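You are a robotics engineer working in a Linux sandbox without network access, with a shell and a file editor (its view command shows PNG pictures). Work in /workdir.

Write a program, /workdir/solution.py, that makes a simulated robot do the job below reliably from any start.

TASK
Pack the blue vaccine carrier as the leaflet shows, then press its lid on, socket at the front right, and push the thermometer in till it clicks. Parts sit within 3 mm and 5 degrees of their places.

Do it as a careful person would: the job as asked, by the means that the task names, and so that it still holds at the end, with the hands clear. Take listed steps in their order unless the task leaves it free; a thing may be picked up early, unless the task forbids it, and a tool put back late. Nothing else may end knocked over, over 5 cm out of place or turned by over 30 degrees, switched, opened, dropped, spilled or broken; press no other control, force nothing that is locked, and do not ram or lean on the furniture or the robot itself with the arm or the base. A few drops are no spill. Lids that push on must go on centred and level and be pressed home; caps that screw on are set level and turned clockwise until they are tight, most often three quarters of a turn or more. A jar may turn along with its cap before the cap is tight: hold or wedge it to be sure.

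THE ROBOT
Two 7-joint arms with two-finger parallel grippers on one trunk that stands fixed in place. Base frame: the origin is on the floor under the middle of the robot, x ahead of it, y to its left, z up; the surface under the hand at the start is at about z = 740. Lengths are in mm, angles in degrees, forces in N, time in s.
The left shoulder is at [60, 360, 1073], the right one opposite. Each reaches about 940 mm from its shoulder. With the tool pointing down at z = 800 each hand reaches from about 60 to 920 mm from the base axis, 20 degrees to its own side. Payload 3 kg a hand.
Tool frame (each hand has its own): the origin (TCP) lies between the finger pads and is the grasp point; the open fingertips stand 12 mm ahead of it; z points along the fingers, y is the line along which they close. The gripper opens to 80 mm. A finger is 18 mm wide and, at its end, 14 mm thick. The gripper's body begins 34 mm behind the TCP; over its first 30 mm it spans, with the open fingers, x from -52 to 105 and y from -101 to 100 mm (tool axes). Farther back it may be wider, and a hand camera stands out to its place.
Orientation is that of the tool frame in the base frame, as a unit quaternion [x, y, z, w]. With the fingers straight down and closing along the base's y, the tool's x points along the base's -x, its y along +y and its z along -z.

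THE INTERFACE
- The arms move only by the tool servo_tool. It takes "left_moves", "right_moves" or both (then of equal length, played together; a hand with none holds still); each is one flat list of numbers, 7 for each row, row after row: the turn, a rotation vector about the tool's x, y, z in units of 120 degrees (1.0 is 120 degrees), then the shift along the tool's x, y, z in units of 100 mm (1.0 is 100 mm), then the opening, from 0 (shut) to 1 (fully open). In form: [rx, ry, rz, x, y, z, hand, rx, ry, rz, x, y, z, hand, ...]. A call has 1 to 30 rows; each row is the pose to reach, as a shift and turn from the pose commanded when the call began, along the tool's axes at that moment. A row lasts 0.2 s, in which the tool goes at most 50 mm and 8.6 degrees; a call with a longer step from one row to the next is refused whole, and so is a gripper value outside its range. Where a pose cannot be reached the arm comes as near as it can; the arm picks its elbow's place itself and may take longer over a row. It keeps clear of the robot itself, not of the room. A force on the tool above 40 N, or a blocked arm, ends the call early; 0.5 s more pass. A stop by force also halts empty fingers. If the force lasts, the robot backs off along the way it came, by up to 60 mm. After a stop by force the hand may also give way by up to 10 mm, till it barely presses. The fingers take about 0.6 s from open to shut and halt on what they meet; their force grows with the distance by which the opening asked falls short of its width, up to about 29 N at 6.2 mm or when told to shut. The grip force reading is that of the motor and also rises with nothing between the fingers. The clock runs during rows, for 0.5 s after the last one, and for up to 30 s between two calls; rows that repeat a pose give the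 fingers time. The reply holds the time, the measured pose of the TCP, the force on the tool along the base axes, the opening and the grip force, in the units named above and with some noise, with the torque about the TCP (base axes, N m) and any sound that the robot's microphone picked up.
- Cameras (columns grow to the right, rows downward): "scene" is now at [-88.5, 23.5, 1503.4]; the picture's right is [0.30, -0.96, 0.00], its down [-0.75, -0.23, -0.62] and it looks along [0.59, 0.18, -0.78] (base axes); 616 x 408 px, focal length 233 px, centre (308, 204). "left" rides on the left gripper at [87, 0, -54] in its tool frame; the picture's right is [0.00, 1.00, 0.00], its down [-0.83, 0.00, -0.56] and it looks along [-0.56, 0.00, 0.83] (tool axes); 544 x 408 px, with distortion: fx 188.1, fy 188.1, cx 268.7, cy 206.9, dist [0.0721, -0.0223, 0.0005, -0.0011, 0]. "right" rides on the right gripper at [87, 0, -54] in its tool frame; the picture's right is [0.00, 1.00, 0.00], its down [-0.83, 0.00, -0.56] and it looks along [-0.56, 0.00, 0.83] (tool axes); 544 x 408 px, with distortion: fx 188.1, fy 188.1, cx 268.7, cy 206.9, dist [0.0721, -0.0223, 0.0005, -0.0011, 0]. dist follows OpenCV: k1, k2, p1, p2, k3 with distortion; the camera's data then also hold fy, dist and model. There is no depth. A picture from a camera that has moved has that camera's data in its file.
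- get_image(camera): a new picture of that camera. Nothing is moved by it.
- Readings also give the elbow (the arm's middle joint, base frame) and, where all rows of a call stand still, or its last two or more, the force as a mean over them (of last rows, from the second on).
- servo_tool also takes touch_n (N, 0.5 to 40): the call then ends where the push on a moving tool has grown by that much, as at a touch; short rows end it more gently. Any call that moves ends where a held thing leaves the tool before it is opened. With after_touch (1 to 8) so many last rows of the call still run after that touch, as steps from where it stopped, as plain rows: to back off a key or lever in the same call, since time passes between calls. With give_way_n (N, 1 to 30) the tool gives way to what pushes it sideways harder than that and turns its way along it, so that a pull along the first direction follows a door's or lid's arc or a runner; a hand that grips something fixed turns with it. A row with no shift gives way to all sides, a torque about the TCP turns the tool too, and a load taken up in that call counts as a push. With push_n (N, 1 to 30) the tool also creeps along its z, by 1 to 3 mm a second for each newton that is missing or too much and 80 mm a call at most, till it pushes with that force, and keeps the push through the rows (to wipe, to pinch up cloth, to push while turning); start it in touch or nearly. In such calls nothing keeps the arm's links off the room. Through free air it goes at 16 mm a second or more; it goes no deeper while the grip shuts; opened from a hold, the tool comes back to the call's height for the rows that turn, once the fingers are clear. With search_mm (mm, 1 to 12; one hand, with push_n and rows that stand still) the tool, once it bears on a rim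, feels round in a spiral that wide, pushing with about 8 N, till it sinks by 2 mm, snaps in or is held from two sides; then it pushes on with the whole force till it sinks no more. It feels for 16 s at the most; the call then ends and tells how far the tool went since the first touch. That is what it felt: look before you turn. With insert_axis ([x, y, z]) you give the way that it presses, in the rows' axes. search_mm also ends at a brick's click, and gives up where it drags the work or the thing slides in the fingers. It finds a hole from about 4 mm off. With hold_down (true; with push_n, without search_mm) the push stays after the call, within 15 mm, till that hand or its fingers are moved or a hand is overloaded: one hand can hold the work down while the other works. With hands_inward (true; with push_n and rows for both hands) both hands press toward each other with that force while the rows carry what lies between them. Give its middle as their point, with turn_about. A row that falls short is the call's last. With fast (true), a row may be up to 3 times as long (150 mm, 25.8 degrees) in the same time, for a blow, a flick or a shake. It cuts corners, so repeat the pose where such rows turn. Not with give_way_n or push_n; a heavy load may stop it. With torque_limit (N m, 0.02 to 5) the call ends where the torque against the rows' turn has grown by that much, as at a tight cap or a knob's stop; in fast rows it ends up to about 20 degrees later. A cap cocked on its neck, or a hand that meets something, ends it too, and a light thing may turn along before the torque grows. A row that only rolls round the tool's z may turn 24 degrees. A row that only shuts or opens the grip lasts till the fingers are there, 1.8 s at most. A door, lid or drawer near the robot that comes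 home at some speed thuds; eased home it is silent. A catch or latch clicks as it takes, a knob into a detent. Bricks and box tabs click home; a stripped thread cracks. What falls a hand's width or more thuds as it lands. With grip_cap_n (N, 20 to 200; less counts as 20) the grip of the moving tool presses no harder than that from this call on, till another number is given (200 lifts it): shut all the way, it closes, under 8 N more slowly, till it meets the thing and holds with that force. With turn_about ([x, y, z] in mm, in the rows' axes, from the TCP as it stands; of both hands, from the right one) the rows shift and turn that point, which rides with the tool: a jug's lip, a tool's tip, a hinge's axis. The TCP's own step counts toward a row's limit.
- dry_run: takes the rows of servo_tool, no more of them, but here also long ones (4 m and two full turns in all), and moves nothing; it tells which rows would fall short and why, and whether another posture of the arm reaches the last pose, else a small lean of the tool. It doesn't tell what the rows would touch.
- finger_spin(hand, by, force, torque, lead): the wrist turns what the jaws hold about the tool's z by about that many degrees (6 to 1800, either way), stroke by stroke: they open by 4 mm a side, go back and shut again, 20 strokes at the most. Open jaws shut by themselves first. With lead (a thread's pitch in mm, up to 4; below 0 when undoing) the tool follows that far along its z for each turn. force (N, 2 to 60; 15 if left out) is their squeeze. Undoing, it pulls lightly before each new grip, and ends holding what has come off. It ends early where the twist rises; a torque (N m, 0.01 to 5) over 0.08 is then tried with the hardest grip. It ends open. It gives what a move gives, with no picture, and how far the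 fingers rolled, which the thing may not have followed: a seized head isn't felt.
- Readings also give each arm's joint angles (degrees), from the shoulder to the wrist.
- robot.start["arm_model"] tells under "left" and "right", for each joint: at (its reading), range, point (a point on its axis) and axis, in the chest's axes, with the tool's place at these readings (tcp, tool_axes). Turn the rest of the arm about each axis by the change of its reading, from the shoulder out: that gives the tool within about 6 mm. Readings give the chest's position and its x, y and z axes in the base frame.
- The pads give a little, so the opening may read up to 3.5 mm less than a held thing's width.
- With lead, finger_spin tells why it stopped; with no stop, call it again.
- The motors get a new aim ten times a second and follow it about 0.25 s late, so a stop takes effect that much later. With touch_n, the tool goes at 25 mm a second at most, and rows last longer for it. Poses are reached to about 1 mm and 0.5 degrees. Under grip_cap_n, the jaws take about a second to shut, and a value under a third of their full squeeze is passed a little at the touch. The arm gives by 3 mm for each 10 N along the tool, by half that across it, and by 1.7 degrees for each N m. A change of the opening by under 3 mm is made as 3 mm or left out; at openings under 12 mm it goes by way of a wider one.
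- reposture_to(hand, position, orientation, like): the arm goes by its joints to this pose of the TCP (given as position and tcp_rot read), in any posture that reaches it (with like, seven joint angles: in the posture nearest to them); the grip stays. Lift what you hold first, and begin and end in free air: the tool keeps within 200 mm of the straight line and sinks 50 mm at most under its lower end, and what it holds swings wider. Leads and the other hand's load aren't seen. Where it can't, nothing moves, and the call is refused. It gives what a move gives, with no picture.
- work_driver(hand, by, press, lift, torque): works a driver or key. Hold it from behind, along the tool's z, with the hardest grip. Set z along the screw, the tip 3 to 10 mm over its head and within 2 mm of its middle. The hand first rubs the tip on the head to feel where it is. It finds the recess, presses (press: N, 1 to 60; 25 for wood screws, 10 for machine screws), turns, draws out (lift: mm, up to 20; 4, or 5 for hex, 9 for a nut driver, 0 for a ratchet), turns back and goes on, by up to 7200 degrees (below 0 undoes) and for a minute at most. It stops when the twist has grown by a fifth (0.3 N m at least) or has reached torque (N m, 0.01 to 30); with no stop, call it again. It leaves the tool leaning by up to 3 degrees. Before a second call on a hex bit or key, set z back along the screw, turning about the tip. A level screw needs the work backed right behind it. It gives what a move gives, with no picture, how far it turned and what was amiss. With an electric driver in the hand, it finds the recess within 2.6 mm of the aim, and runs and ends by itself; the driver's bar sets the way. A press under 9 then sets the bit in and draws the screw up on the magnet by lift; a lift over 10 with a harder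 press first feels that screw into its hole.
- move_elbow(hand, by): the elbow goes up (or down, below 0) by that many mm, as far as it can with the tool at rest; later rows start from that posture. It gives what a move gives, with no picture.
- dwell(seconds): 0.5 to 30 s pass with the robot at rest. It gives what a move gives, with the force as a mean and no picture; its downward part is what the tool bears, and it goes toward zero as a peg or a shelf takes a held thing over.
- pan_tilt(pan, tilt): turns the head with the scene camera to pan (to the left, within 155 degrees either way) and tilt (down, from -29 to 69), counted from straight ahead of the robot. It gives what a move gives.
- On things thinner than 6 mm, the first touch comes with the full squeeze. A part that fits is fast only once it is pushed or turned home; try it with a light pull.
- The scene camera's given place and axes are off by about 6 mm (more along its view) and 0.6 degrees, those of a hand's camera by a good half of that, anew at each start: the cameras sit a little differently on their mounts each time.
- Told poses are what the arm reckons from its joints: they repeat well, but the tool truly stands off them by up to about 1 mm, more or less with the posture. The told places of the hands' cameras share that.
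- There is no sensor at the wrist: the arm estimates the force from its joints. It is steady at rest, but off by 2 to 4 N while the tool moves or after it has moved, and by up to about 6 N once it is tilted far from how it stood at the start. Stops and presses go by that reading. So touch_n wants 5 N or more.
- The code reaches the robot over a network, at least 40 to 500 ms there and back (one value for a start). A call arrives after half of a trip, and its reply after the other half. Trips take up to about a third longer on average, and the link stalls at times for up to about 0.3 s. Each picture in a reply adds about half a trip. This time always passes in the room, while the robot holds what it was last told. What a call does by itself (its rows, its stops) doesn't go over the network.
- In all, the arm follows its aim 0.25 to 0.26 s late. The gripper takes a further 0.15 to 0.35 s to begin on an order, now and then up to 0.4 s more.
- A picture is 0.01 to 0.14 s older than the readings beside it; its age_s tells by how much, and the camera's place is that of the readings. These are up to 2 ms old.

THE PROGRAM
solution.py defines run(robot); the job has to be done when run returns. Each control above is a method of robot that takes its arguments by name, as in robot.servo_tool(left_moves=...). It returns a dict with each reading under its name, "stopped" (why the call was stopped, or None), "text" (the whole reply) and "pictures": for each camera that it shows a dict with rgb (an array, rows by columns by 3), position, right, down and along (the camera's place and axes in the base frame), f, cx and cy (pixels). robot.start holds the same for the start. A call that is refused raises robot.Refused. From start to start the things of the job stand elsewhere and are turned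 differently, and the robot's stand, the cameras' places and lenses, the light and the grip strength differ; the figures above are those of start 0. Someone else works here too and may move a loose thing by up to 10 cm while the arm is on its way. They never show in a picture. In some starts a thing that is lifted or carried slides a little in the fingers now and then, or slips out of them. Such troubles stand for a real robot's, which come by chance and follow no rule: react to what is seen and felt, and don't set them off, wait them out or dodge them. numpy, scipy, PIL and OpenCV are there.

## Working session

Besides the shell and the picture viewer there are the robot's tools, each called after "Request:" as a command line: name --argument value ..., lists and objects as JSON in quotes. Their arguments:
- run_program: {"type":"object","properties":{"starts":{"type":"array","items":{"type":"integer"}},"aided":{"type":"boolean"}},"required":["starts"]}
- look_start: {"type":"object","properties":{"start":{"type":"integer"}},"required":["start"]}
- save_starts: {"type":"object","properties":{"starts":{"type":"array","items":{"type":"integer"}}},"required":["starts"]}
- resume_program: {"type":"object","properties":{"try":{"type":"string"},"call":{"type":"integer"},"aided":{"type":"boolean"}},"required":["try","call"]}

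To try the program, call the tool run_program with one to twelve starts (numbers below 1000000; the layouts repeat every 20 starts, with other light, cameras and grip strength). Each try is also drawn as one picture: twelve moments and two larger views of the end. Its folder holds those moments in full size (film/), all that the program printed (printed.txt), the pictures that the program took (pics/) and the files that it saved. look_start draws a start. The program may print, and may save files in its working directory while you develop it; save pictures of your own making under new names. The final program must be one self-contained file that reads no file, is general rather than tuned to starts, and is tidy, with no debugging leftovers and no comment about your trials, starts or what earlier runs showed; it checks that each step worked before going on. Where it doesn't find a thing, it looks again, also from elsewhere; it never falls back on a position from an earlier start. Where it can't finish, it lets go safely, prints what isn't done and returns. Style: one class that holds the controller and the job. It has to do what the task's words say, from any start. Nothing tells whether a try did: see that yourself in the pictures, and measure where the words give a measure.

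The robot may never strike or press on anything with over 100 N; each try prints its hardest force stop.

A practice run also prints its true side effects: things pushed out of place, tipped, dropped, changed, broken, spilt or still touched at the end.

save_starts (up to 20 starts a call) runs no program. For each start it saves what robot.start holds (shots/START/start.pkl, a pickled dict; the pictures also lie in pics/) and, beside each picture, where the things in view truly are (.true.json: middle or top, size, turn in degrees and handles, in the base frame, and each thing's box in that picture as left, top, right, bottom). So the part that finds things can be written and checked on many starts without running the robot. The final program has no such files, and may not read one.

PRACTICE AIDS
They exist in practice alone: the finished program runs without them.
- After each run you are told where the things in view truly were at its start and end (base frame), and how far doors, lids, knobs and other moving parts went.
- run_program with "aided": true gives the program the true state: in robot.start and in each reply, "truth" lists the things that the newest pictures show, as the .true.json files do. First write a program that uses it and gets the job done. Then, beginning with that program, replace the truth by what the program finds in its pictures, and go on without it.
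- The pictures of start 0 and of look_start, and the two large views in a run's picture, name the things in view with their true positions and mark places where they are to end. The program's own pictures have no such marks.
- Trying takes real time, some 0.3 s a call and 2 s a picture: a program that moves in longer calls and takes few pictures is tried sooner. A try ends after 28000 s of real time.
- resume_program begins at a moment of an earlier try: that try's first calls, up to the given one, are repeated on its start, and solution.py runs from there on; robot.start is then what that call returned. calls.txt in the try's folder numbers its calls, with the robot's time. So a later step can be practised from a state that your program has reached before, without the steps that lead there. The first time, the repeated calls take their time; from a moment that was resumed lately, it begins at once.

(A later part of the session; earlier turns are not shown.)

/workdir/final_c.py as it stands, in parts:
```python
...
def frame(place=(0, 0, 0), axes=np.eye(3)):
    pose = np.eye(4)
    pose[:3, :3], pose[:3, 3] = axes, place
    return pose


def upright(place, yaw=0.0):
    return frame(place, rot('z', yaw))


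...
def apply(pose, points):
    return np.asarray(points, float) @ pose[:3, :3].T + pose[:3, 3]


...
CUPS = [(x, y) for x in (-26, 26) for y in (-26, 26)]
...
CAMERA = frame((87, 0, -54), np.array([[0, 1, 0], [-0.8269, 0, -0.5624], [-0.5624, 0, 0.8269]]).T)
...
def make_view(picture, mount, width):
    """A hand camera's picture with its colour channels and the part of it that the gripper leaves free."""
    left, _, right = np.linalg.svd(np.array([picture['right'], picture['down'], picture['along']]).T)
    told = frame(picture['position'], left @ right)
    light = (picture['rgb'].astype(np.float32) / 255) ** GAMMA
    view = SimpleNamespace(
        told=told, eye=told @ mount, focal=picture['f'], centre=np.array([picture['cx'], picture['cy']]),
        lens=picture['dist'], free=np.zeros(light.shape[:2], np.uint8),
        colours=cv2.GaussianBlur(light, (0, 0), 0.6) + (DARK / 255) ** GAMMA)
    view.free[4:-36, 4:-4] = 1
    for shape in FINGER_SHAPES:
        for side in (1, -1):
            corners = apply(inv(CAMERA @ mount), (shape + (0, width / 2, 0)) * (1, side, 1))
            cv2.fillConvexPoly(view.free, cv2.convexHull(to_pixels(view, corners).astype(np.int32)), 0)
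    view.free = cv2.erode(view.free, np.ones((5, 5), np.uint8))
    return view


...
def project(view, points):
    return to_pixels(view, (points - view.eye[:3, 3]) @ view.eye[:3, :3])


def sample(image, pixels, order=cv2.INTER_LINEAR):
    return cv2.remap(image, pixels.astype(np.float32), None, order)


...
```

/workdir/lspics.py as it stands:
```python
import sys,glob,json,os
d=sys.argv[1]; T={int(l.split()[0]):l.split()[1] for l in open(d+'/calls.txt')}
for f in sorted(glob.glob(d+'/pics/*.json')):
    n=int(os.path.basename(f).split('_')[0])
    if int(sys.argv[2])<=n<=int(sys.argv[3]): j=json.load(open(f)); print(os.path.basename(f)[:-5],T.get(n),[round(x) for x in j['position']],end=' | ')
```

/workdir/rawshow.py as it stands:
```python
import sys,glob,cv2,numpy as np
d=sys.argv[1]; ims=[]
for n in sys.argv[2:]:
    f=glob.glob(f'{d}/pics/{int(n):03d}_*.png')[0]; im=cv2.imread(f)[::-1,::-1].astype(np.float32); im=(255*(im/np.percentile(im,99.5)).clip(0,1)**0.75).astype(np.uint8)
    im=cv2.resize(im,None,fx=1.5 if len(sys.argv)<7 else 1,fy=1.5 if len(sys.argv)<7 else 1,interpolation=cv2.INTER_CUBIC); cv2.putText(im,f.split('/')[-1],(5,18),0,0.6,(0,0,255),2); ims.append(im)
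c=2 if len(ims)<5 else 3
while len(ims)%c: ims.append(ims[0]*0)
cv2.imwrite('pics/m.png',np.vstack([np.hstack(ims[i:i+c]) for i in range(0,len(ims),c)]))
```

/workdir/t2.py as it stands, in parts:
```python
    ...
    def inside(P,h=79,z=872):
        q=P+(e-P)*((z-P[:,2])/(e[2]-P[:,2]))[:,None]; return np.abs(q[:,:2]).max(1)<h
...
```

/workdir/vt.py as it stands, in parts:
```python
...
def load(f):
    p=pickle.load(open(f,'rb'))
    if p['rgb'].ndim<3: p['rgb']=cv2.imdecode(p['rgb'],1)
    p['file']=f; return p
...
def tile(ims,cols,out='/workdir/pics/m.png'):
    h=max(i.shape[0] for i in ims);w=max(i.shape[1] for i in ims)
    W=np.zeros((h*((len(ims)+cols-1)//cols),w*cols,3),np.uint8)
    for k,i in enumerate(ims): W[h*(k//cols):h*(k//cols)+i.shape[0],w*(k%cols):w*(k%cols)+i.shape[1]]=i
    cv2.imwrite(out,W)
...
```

View /workdir/runs/032_start119/film.png

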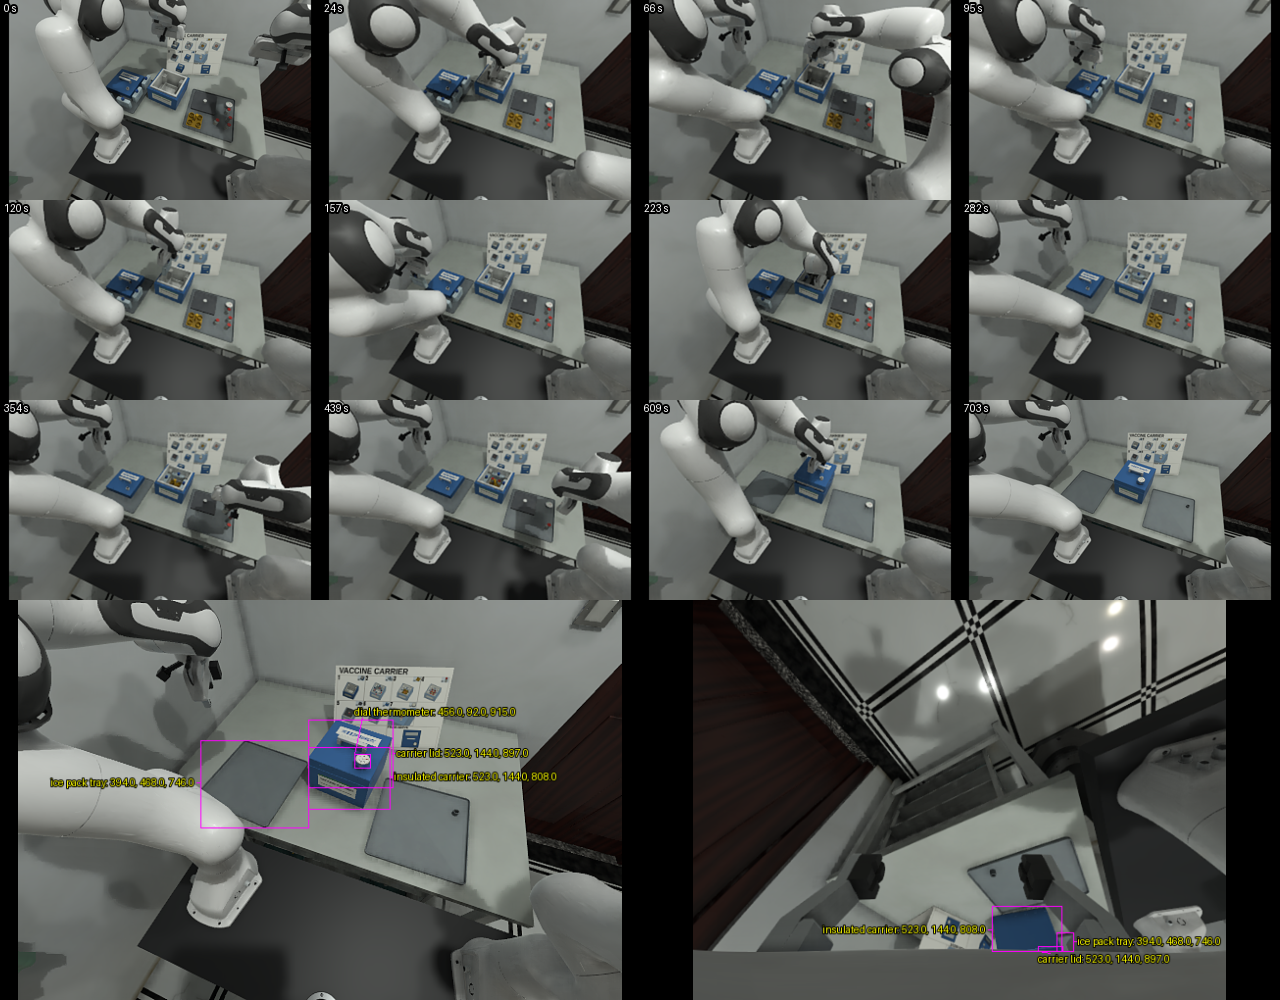

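```bash
cd /workdir && cat > inside.py <<'EOF'
# python3 inside.py RUN start:x:y:yaw ... -> pics/m.png: the check views after the last vial and after the foam pad
from vt import *
import json
tiles=[[],[]]
for a in sys.argv[2:]:
    n,x,y,yaw=map(int,a.split(':')); C=upright((x,y,740),yaw+90); L=[]
    for f in sorted(glob.glob(f'runs/{sys.argv[1]}_start{n}/pics/*.json')):
        if 'scene' in f or '/000_' in f: continue
        p=json.load(open(f)); e=np.array(p['position'])
        if p['along'][2]>-0.95 or norm(e[:2]-(x,y))>110: continue
        p['rgb']=cv2.imread(f[:-4]+'png')[:,:,::-1]; v=make_view(p,np.eye(4),80); im=p['rgb'].astype(int)
        red=0
        for c in CUPS:
            u,w=project(v,apply(C,(*c,78))).astype(int); q=im[max(w-9,0):w+10,max(u-9,0):u+10]
            red+=((q[...,0]>1.7*q[...,1])&(q[...,0]>50)).sum()>25
        L.append((f,v,p['rgb'],red))
    k=max(i for i,l in enumerate(L) if l[3]>=max(m[3] for m in L))
    for row,(f,v,rgb,red),z in ((0,L[k],95),(1,L[k+1],122)):
        g=np.linspace(115,-115,250); P=np.dstack([*np.meshgrid(g,g,indexing='ij'),np.full((250,250),z)])
        im=sample(np.ascontiguousarray(rgb[:,:,::-1]),project(v,apply(C,P)),cv2.INTER_CUBIC).astype(np.float32)
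        im=(255*(im/np.percentile(im,99.5)).clip(0,1)**0.7).astype(np.uint8); cv2.putText(im,f'{n} #{os.path.basename(f)[:3]}',(4,16),0,0.55,(0,255,255),2); tiles[row].append(im)
tile(tiles[0]+tiles[1],6)
EOF
python3 inside.py 032 117:509:249:-85 118:448:271:-83 119:523:144:-97 120:468:102:-86 121:510:146:-92 122:588:131:-89 123:691:187:-87 124:493:212:-103 125:619:57:-90 126:499:83:-89 127:632:190:-90 128:461:48:-85
```

```text
(no output)
```

View /workdir/pics/m.png

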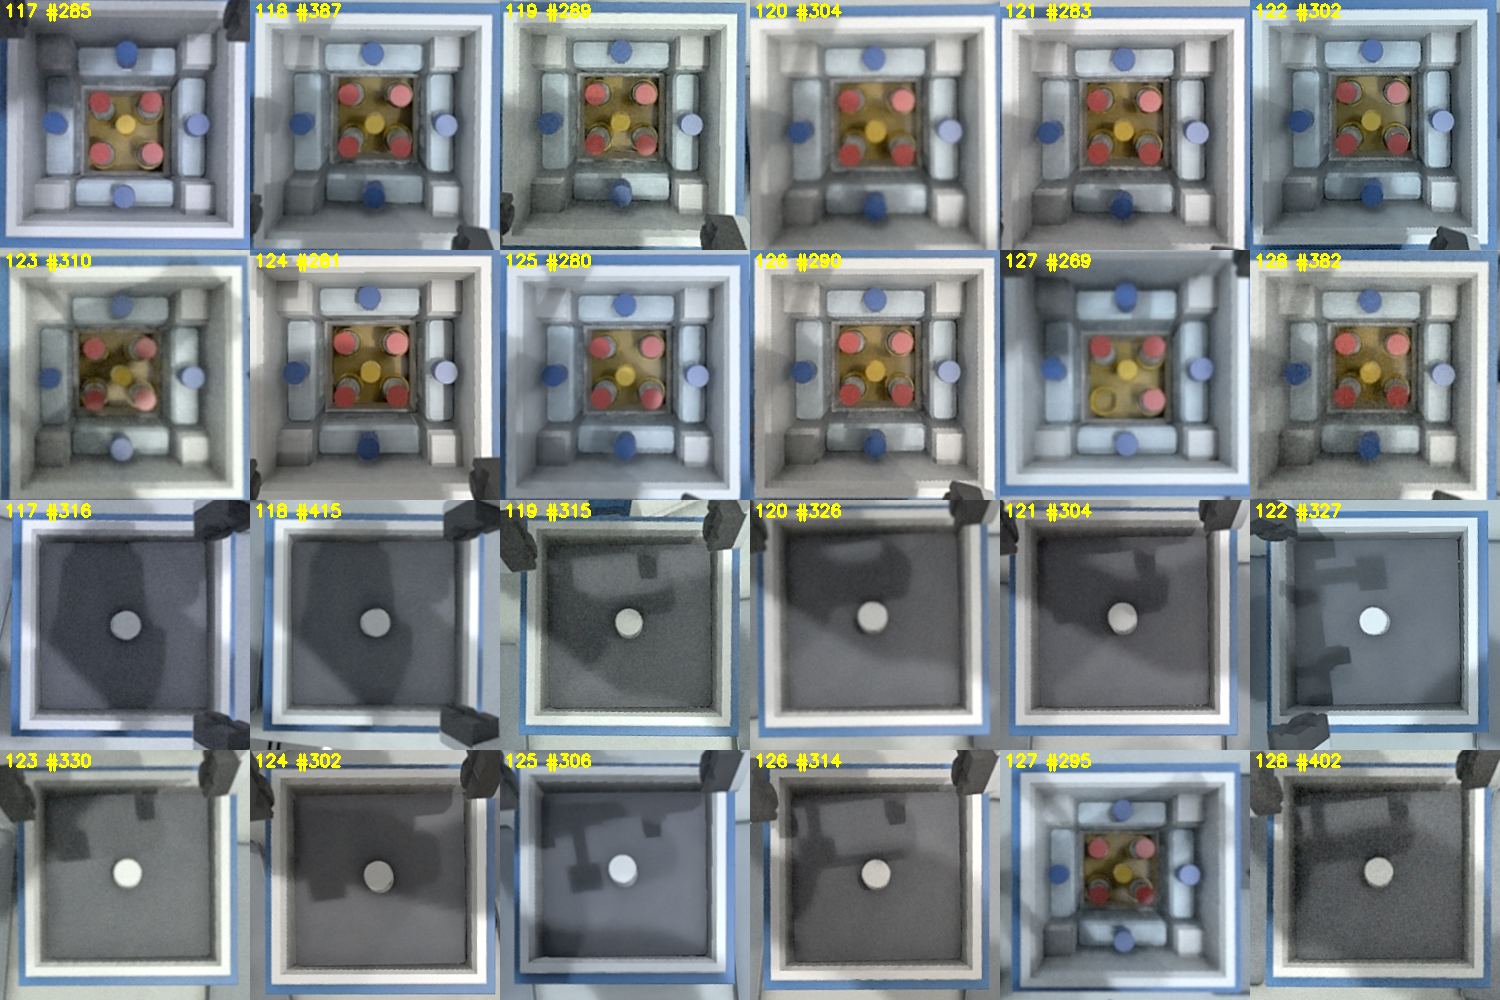

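```bash
cd /workdir && cat > regrips.py <<'EOF'
from vt import *
import json
for d in sorted(glob.glob(f'runs/{sys.argv[1]}_*')):
    T={int(l.split()[0]):float(l.split()[1]) for l in open(d+'/calls.txt')}; out=[]; P=[]
    for f in sorted(glob.glob(d+'/pics/*.json')):
        if 'scene' in f or '/000_' in f: continue
        p=json.load(open(f)); tcp=frame(p['position'],np.array([p['right'],p['down'],p['along']]).T)@inv(CAMERA); P.append((int(os.path.basename(f)[:3]),f,tcp[:3,3]))
    for i,(n,f,t) in enumerate(P):
        if t[2]<838: out.append(f"#{n}{'L' if 'left' in f else 'R'}({t[0]:.0f},{t[1]:.0f},{t[2]:.0f})")
    print(d[-3:],len(P),'pics',len(out),'grips',*out)
EOF
python3 regrips.py 032; python3 lspics.py runs/032_start127 296 345
```

```text
117 70 pics 12 grips #53L(384,509,828) #81L(404,668,828) #107L(596,428,828) #130L(469,447,828) #159R(410,12,825) #184R(532,-171,803) #211R(397,-83,803) #238R(530,-108,803) #267L(441,-88,804) #296R(572,2,771) #321L(564,584,800) #351R(606,-151,770)
118 98 pics 16 grips #54L(320,633,828) #80L(551,458,827) #105L(409,444,827) #128L(328,494,829) #161R(365,48,824) #186R(325,-102,804) #229R(367,-62,802) #257R(481,-115,802) #276R(480,-115,802) #371R(423,-75,803) #395R(523,21,771) #420L(488,603,800) #449R(521,-117,835) #452R(526,-118,765) #468R(535,-105,834) #471R(535,-105,765)
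119 78 pics 12 grips #70L(485,346,827) #94L(280,553,829) #117L(357,357,829) #143L(270,413,829) #176R(314,-56,825) #197R(339,-181,803) #220R(441,-239,801) #242R(382,-248,803) #266R(330,-243,803) #298R(472,-91,771) #328L(441,500,798) #359R(494,-246,770)
120 75 pics 12 grips #56L(465,293,828) #84L(591,318,828) #106L(364,322,828) #140L(336,459,828) #177R(376,-110,824) #201R(493,-249,803) #226R(408,-321,803) #252R(411,-269,802) #287R(500,-312,803) #312R(535,-136,771) #337L(508,454,800) #364R(576,-260,772)
121 76 pics 12 grips #53L(334,521,828) #78L(538,314,827) #100L(410,325,826) #122L(322,382,829) #161R(363,-56,826) #186R(479,-240,803) #208R(328,-172,804) #235R(604,-235,804) #258R(340,-224,803) #291R(521,-91,772) #316L(495,467,799) #342R(543,-247,770)
122 77 pics 12 grips #50L(414,385,828) #78L(415,538,828) #105L(631,323,828) #128L(504,331,828) #161R(464,-55,825) #183R(515,-191,802) #210R(589,-224,802) #248R(418,-138,803) #273R(450,-187,802) #311R(635,-76,770) #339L(586,475,799) #370R(644,-245,770)
123 77 pics 13 grips #52L(499,590,827) #80L(494,450,827) #102L(713,394,827) #126L(585,398,827) #161L(513,-5,827) #182L(473,-75,804) #209L(479,-216,804) #234L(597,-182,803) #266R(746,-175,802) #293L(471,-73,804) #318L(671,-40,772) #339L(663,544,799) #367R(694,-196,770)
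124 70 pics 12 grips #51L(343,609,827) #79L(430,418,827) #105L(558,413,827) #128L(339,470,828) #164R(359,-1,825) #188R(451,-201,803) #213R(481,-149,803) #238R(396,-175,803) #263R(343,-101,803) #288R(528,-25,771) #314L(509,565,799) #345R(540,-192,771)
125 75 pics 12 grips #51L(437,285,829) #75L(423,425,828) #99L(540,238,828) #120L(663,260,828) #150R(483,-162,824) #185R(474,-243,803) #207R(610,-338,803) #235R(547,-295,803) #262R(527,-249,804) #290R(642,-184,771) #319L(592,402,801) #346R(679,-336,770)
126 72 pics 13 grips #52L(547,272,827) #80L(419,283,826) #103L(344,479,828) #129L(332,339,829) #162R(380,-114,825) #189R(374,-189,803) #214R(498,-309,802) #241R(388,-270,802) #267R(414,-223,803) #297R(533,-162,771) #327L(505,426,799) #355R(574,-283,835) #358R(575,-283,765)
127 70 pics 13 grips #52L(480,455,828) #80L(472,595,828) #104L(703,419,828) #125L(575,412,828) #162L(522,-30,825) #187R(515,-126,803) #220L(580,-163,804) #246L(502,-220,803) #276L(464,-162,804) #306R(683,-47,771) #333L(639,565,799) #358R(671,-168,835) #361R(671,-168,765)
128 90 pics 13 grips #53L(562,240,827) #81L(434,238,827) #104L(338,424,828) #134L(340,285,829) #187L(335,280,828) #247R(368,-151,826) #271R(389,-236,803) #302R(383,-330,802) #332R(482,-352,803) #360R(427,-308,803) #389R(521,-199,772) #415L(505,389,799) #445R(532,-355,771)
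303_right 599.9 [587, -63, 872] | 306_right 609.7 [586, -60, 801] | 310_right 616.1 [534, 176, 981] | 323_right 644.1 [533, 124, 1058] | 328_left 655.8 [632, 223, 1059] | 330_left 659.8 [634, 652, 925] | 333_left None [634, 651, 853] | 338_left None [633, 276, 1005] | 
```

```bash
cd /workdir && python3 lspics.py runs/032_start118 186 372; echo; python3 lspics.py runs/032_start118 449 495; echo; python3 lspics.py runs/032_start128 130 190; echo;  python3 lspics.py runs/032_start123 266 295
```

```text
186_right 320.3 [238, -103, 858] | 190_right 343.3 [390, 236, 1005] | 198_right 357.3 [393, 236, 901] | 209_right 370.9 [395, 231, 1058] | 211_right 374.1 [415, 186, 1059] | 213_right 377.8 [415, 186, 1059] | 215_right 378.4 [407, 190, 1017] | 218_right 384.9 [502, 168, 1014] | 220_right 387.0 [423, 156, 1043] | 222_right 389.6 [438, 263, 1043] | 226_right 397.9 [367, -150, 925] | 229_right 404.2 [367, -149, 856] | 234_right 413.0 [431, 208, 1004] | 237_right 416.8 [432, 208, 898] | 240_right 422.9 [432, 208, 899] | 244_right 428.6 [432, 208, 899] | 251_right 439.1 [430, 195, 1059] | 254_right 442.2 [392, -116, 926] | 257_right 446.1 [394, -114, 856] | 266_right 458.8 [399, 245, 1058] | 268_right 458.9 [397, -131, 1015] | 270_right 459.0 [467, -196, 1014] | 273_right 459.6 [392, -114, 925] | 276_right 459.8 [393, -114, 856] | 281_right 460.3 [386, 288, 1004] | 283_right 460.4 [389, 288, 1004] | 290_right 461.1 [388, 288, 903] | 301_right 468.3 [395, 231, 1058] | 303_right 468.8 [344, 0, 1062] | 305_right 468.9 [503, -63, 1062] | 335_right 499.6 [309, -28, 1054] | 337_right 506.2 [468, -90, 1054] | 362_right 548.1 [275, -88, 1033] | 364_right 550.9 [433, -149, 1033] | 368_right 560.2 [509, -76, 927] | 371_right 563.8 [510, -76, 857] | 
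449_right None [425, -84, 839] | 452_right None [428, -85, 768] | 460_right None [403, 266, 1089] | 462_right None [457, -131, 1016] | 465_right None [522, -202, 1014] | 468_right None [526, -134, 932] | 471_right None [527, -134, 862] | 476_right None [364, 124, 1020] | 486_right None [401, 179, 1091] | 
131_left 209.1 [266, 284, 970] | 134_left 209.6 [266, 285, 900] | 142_left 210.7 [425, 48, 1060] | 145_left 211.1 [304, 361, 1016] | 147_left 211.3 [257, 278, 1016] | 184_left 290.1 [261, 274, 970] | 187_left 293.6 [261, 275, 899] | 
266_right 565.4 [659, -175, 856] | 270_right 575.1 [386, -76, 1004] | 279_right 593.0 [573, 116, 1058] | 281_right 599.7 [393, -97, 1015] | 283_right 603.5 [468, -157, 1015] | 290_left 618.0 [559, -74, 928] | 293_left 622.5 [558, -74, 857] | 
```

```bash
cd /workdir && cmp solution.py final_c.py && echo same && python3 rawshow.py runs/032_start118 198 209 211 266 268 290 301 460 462 && cp pics/m.png pics/m_118.png && python3 rawshow.py runs/032_start128 134 142 145 184 && cp pics/m.png pics/m_128.png && python3 rawshow.py runs/032_start127 323 && cp pics/m.png pics/m_127.png; ls -la pics/m_1*.png
```

```text
same
-rw-r--r-- 1 agent agent 2706383 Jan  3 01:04 pics/m_118.png
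-rw-r--r-- 1 agent agent  589708 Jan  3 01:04 pics/m_127.png
-rw-r--r-- 1 agent agent 2946979 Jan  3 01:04 pics/m_128.png
```

View /workdir/pics/m_118.png

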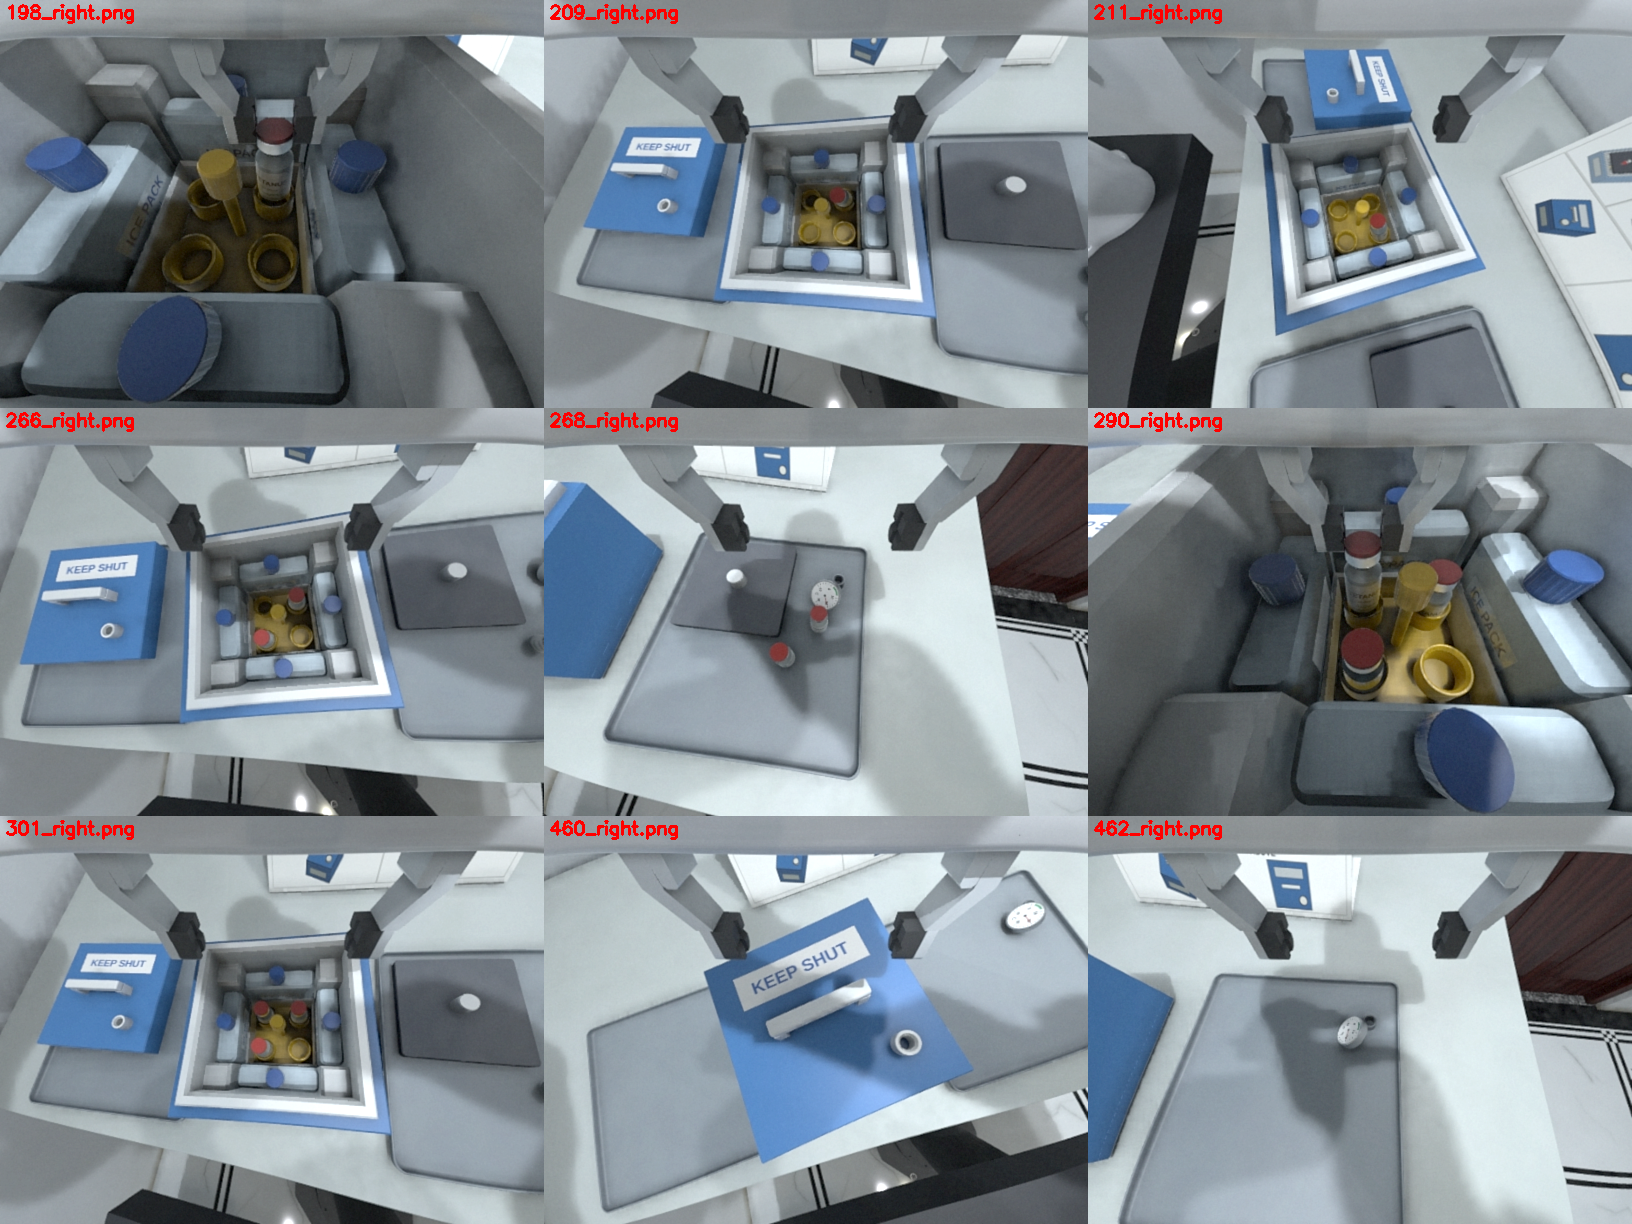

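View /workdir/pics/m_128.png

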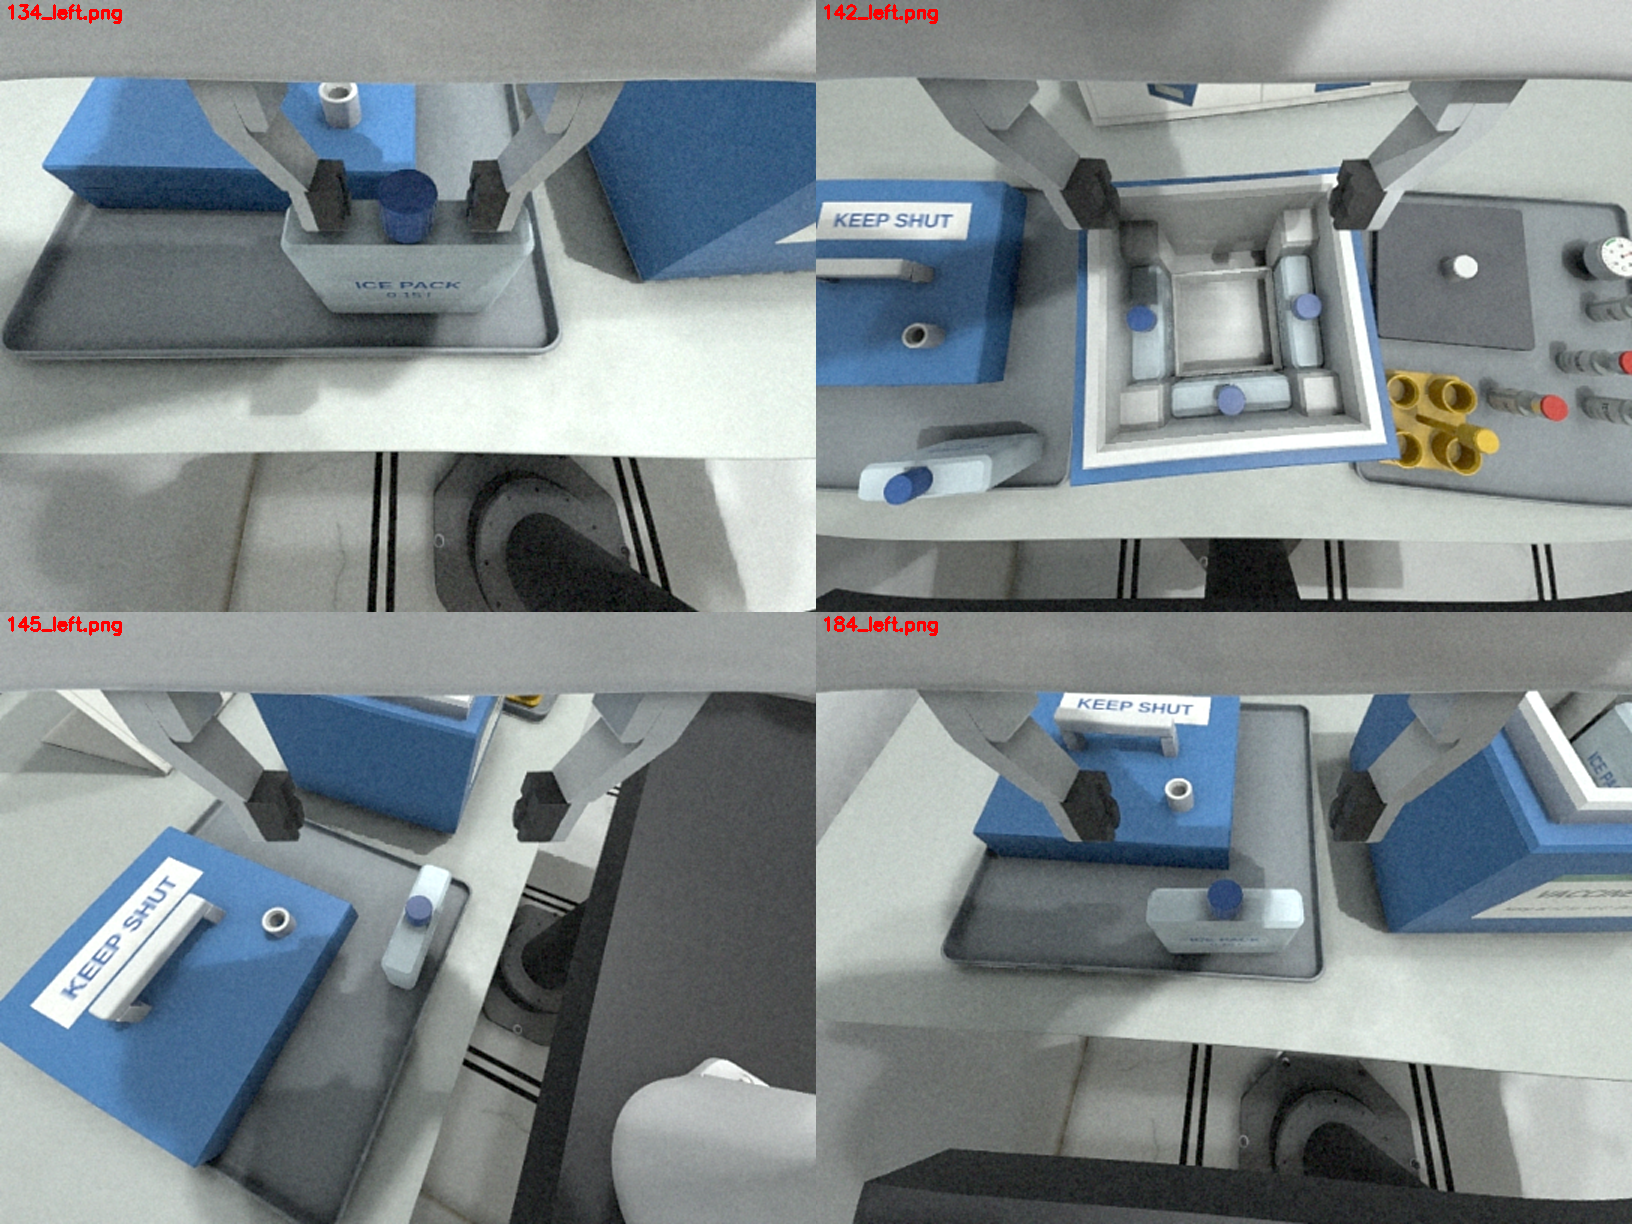

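View /workdir/pics/m_127.png

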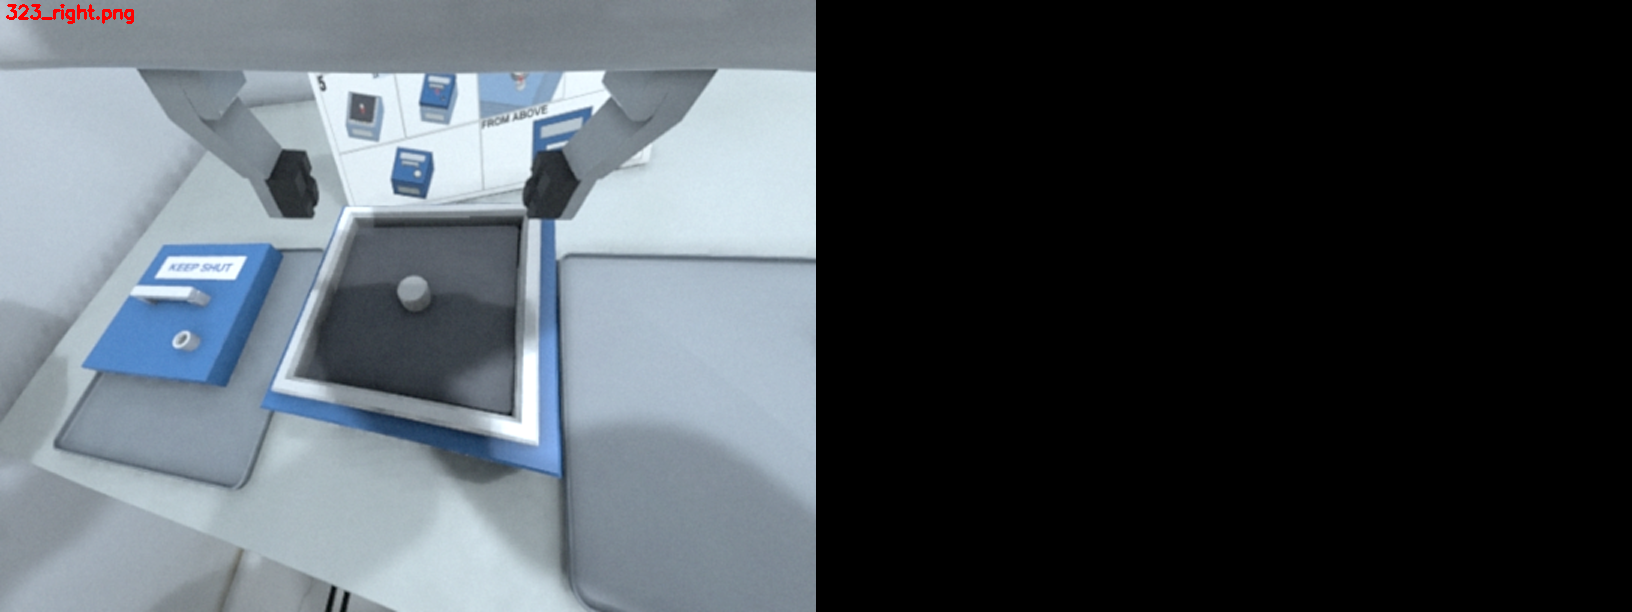

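```bash
cd /workdir && ls runs/032_start118 && for r in "118 255 267" "118 450 461" "128 132 143"; do set -- $r; echo "== $1"; awk -v a=$2 -v b=$3 '{n=$1+0} n>=a && n<=b' runs/032_start$1/calls.txt | cut -c1-260; done; echo; cat runs/032_start118/printed.txt | head -40; echo; cat runs/032_start128/printed.txt | head -40
```

```text
calls.txt
film
film.png
pics
printed.txt
solution.py
== 118
255 443.1 s servo_tool
256 444.3 s servo_tool
257 446.1 s servo_tool
258 447.7 s servo_tool
259 449.3 s servo_tool
260 451.5 s servo_tool
261 451.5 s get_image
262 454.1 s servo_tool
263 454.2 s get_image
264 456.0 s servo_tool
265 456.1 s get_image
266 458.8 s dry_run
267 458.8 s dry_run
== 118
== 128
132 209.2 s dry_run
133 209.4 s dry_run
134 209.6 s dry_run
135 209.7 s dry_run
136 209.8 s dry_run
137 210.0 s dry_run
138 210.1 s dry_run
139 210.2 s dry_run
140 210.3 s dry_run
141 210.5 s dry_run
142 210.7 s dry_run
143 210.8 s dry_run

The carrier is packed and shut, and the thermometer is in its socket.

The carrier is packed and shut, and the thermometer is in its socket.
```

```bash
cd /workdir && python3 lspics.py runs/032_start118 440 475; python3 lspics.py runs/032_start118 250 280; python3 lspics.py runs/032_start128 128 146
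```

```text
442_right None [440, -130, 1016] | 445_right None [503, -200, 1014] | 449_right None [425, -84, 839] | 452_right None [428, -85, 768] | 460_right None [403, 266, 1089] | 462_right None [457, -131, 1016] | 465_right None [522, -202, 1014] | 468_right None [526, -134, 932] | 471_right None [527, -134, 862] | 251_right 439.1 [430, 195, 1059] | 254_right 442.2 [392, -116, 926] | 257_right 446.1 [394, -114, 856] | 266_right 458.8 [399, 245, 1058] | 268_right 458.9 [397, -131, 1015] | 270_right 459.0 [467, -196, 1014] | 273_right 459.6 [392, -114, 925] | 276_right 459.8 [393, -114, 856] | 128_left 208.8 [428, 48, 1059] | 131_left 209.1 [266, 284, 970] | 134_left 209.6 [266, 285, 900] | 142_left 210.7 [425, 48, 1060] | 145_left 211.1 [304, 361, 1016] | 
```

```bash
cd /workdir && python3 rawshow.py runs/032_start118 442 445 449 452 460 462 465 468 471 && cp pics/m.png pics/m_118b.png; tail -5 runs/032_start118/calls.txt; head -3 runs/032_start118/calls.txt
```

```text
437 681.9 s servo_tool
438 682.0 s get_image
439 685.5 s servo_tool
440 688.9 s servo_tool
441 691.4 s reposture_to
1 2.6 s servo_tool
2 5.3 s servo_tool
3 7.3 s servo_tool
```

View /workdir/pics/m_118b.png

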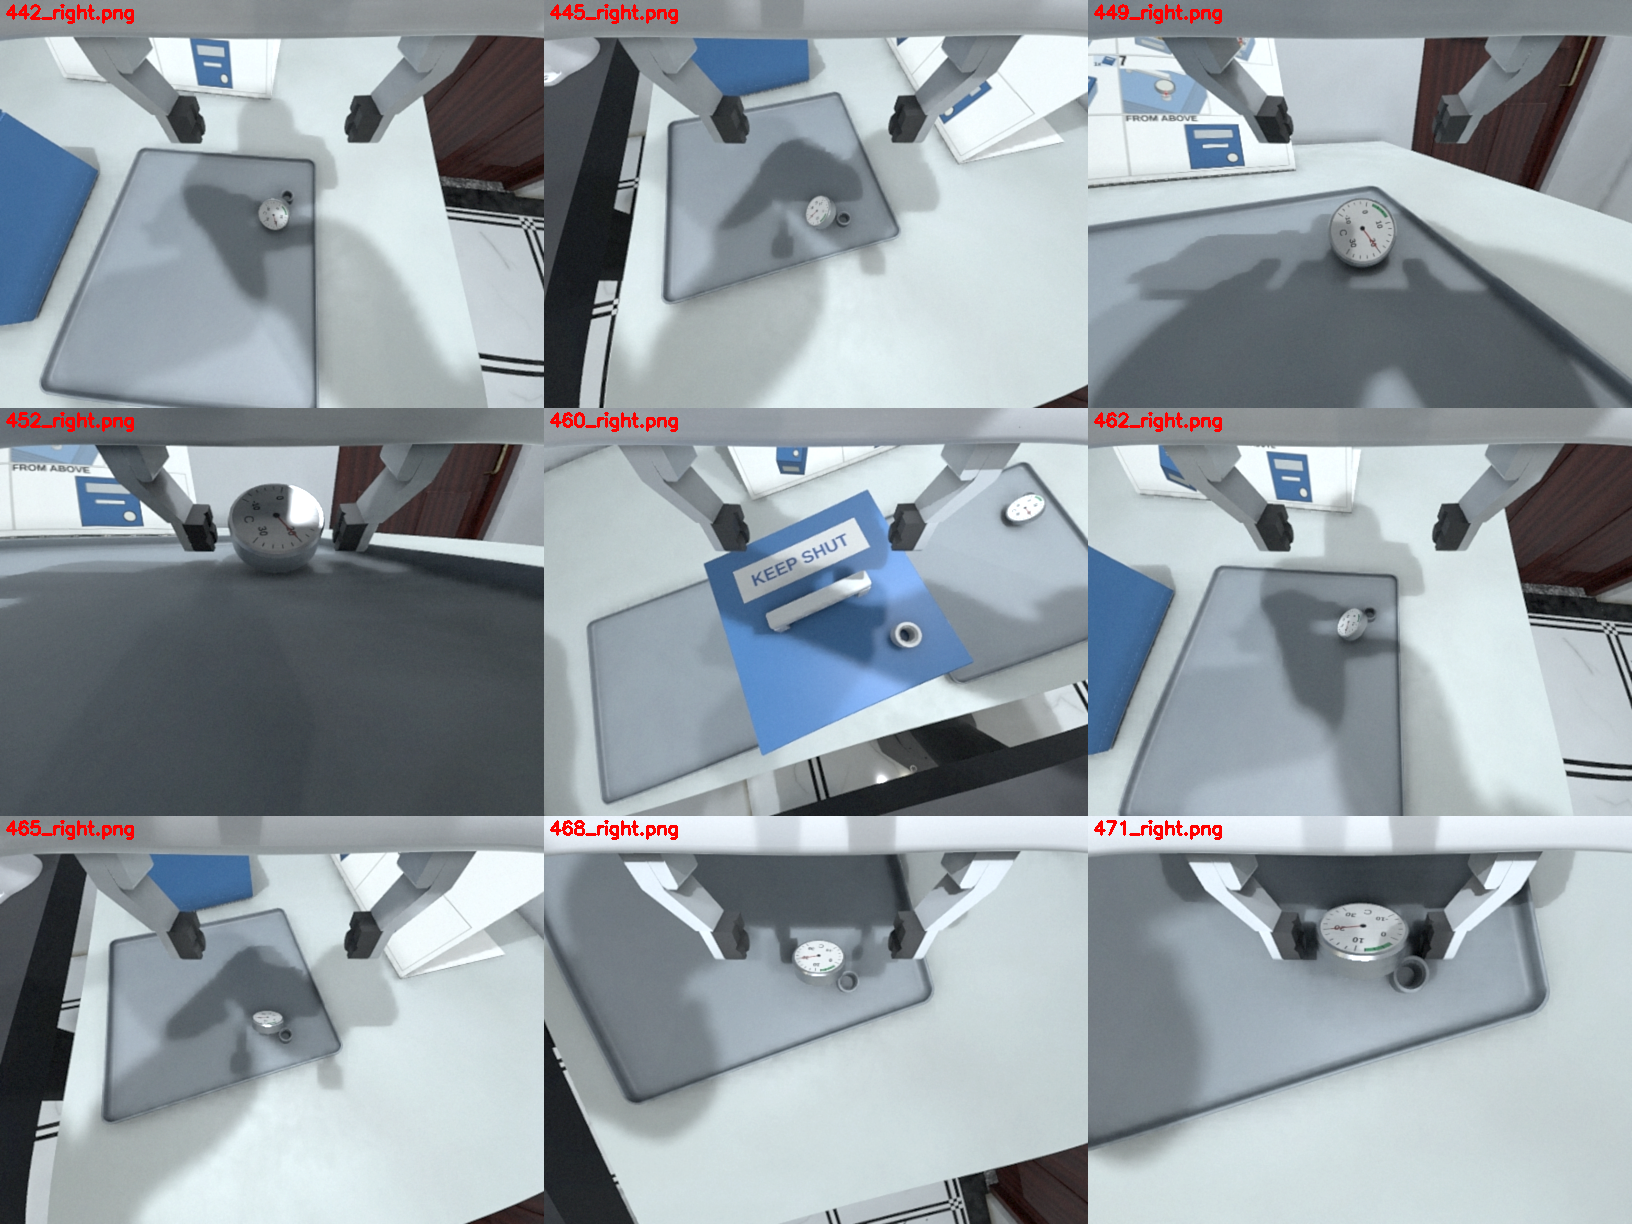

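```bash
cd /workdir && python3 lspics.py runs/032_start118 0 252 | tr '|' '\n' | head -100; ls runs/032_start118/film; ls runs/032_start118/pics | grep png | head -20
```

```text
000_left None [334, 311, 1136] 
 000_right None [464, -100, 1155] 
 000_scene None [-90, 30, 1504] 
 005_left 9.8 [452, 169, 1139] 
 007_left 12.9 [410, 236, 1062] 
 010_left 15.4 [436, 275, 1034] 
 012_left 18.9 [312, 303, 1040] 
 015_left 23.2 [429, 323, 1062] 
 017_left 28.3 [491, 370, 1041] 
 024_right 42.2 [382, 250, 1061] 
 026_right 45.0 [400, 190, 1033] 
 028_right 46.4 [376, 150, 1040] 
 031_right 57.8 [461, 205, 1062] 
 033_right 59.7 [547, 234, 1040] 
 040_left 71.2 [205, 523, 1055] 
 042_left 72.5 [325, 619, 1054] 
 045_left 76.2 [121, 645, 1055] 
 047_left 84.7 [400, 507, 1055] 
 051_left 91.8 [233, 628, 952] 
 054_left 97.4 [233, 628, 882] 
 060_left 108.3 [428, 268, 1029] 
 073_left 129.7 [417, 268, 1059] 
 077_left 137.3 [546, 546, 952] 
 080_left 139.6 [546, 545, 881] 
 085_left 145.9 [446, 294, 1029] 
 098_left 170.8 [444, 304, 1060] 
 102_left 177.3 [418, 531, 950] 
 105_left 181.1 [418, 531, 881] 
 110_left 189.3 [431, 421, 1030] 
 121_left 211.8 [443, 305, 1059] 
 124_left 218.3 [246, 491, 961] 
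 128_left 226.7 [248, 490, 891] 
 132_left 232.8 [305, 255, 1038] 
 135_left 239.0 [304, 262, 1038] 
 144_left 256.1 [415, 271, 1058] 
 150_right 264.3 [272, -86, 1034] 
 152_right 268.1 [432, -150, 1032] 
 158_right 282.0 [277, 42, 948] 
 161_right 288.8 [278, 44, 878] 
 166_right 292.9 [363, 261, 1026] 
 179_right 310.6 [394, 232, 1058] 
 183_right 316.7 [238, -104, 929] 
 186_right 320.3 [238, -103, 858] 
 190_right 343.3 [390, 236, 1005] 
 198_right 357.3 [393, 236, 901] 
 209_right 370.9 [395, 231, 1058] 
 211_right 374.1 [415, 186, 1059] 
 213_right 377.8 [415, 186, 1059] 
 215_right 378.4 [407, 190, 1017] 
 218_right 384.9 [502, 168, 1014] 
 220_right 387.0 [423, 156, 1043] 
 222_right 389.6 [438, 263, 1043] 
 226_right 397.9 [367, -150, 925] 
 229_right 404.2 [367, -149, 856] 
 234_right 413.0 [431, 208, 1004] 
 237_right 416.8 [432, 208, 898] 
 240_right 422.9 [432, 208, 899] 
 244_right 428.6 [432, 208, 899] 
 251_right 439.1 [430, 195, 1059] 
 00_0s.png
01_25s.png
02_71s.png
03_96s.png
04_127s.png
05_160s.png
06_224s.png
07_283s.png
08_357s.png
09_446s.png
10_613s.png
11_691s.png
000_left.png
000_right.png
000_scene.png
005_left.png
007_left.png
010_left.png
012_left.png
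015_left.png
017_left.png
024_right.png
026_right.png
028_right.png
031_right.png
033_right.png
040_left.png
042_left.png
045_left.png
047_left.png
051_left.png
054_left.png
```

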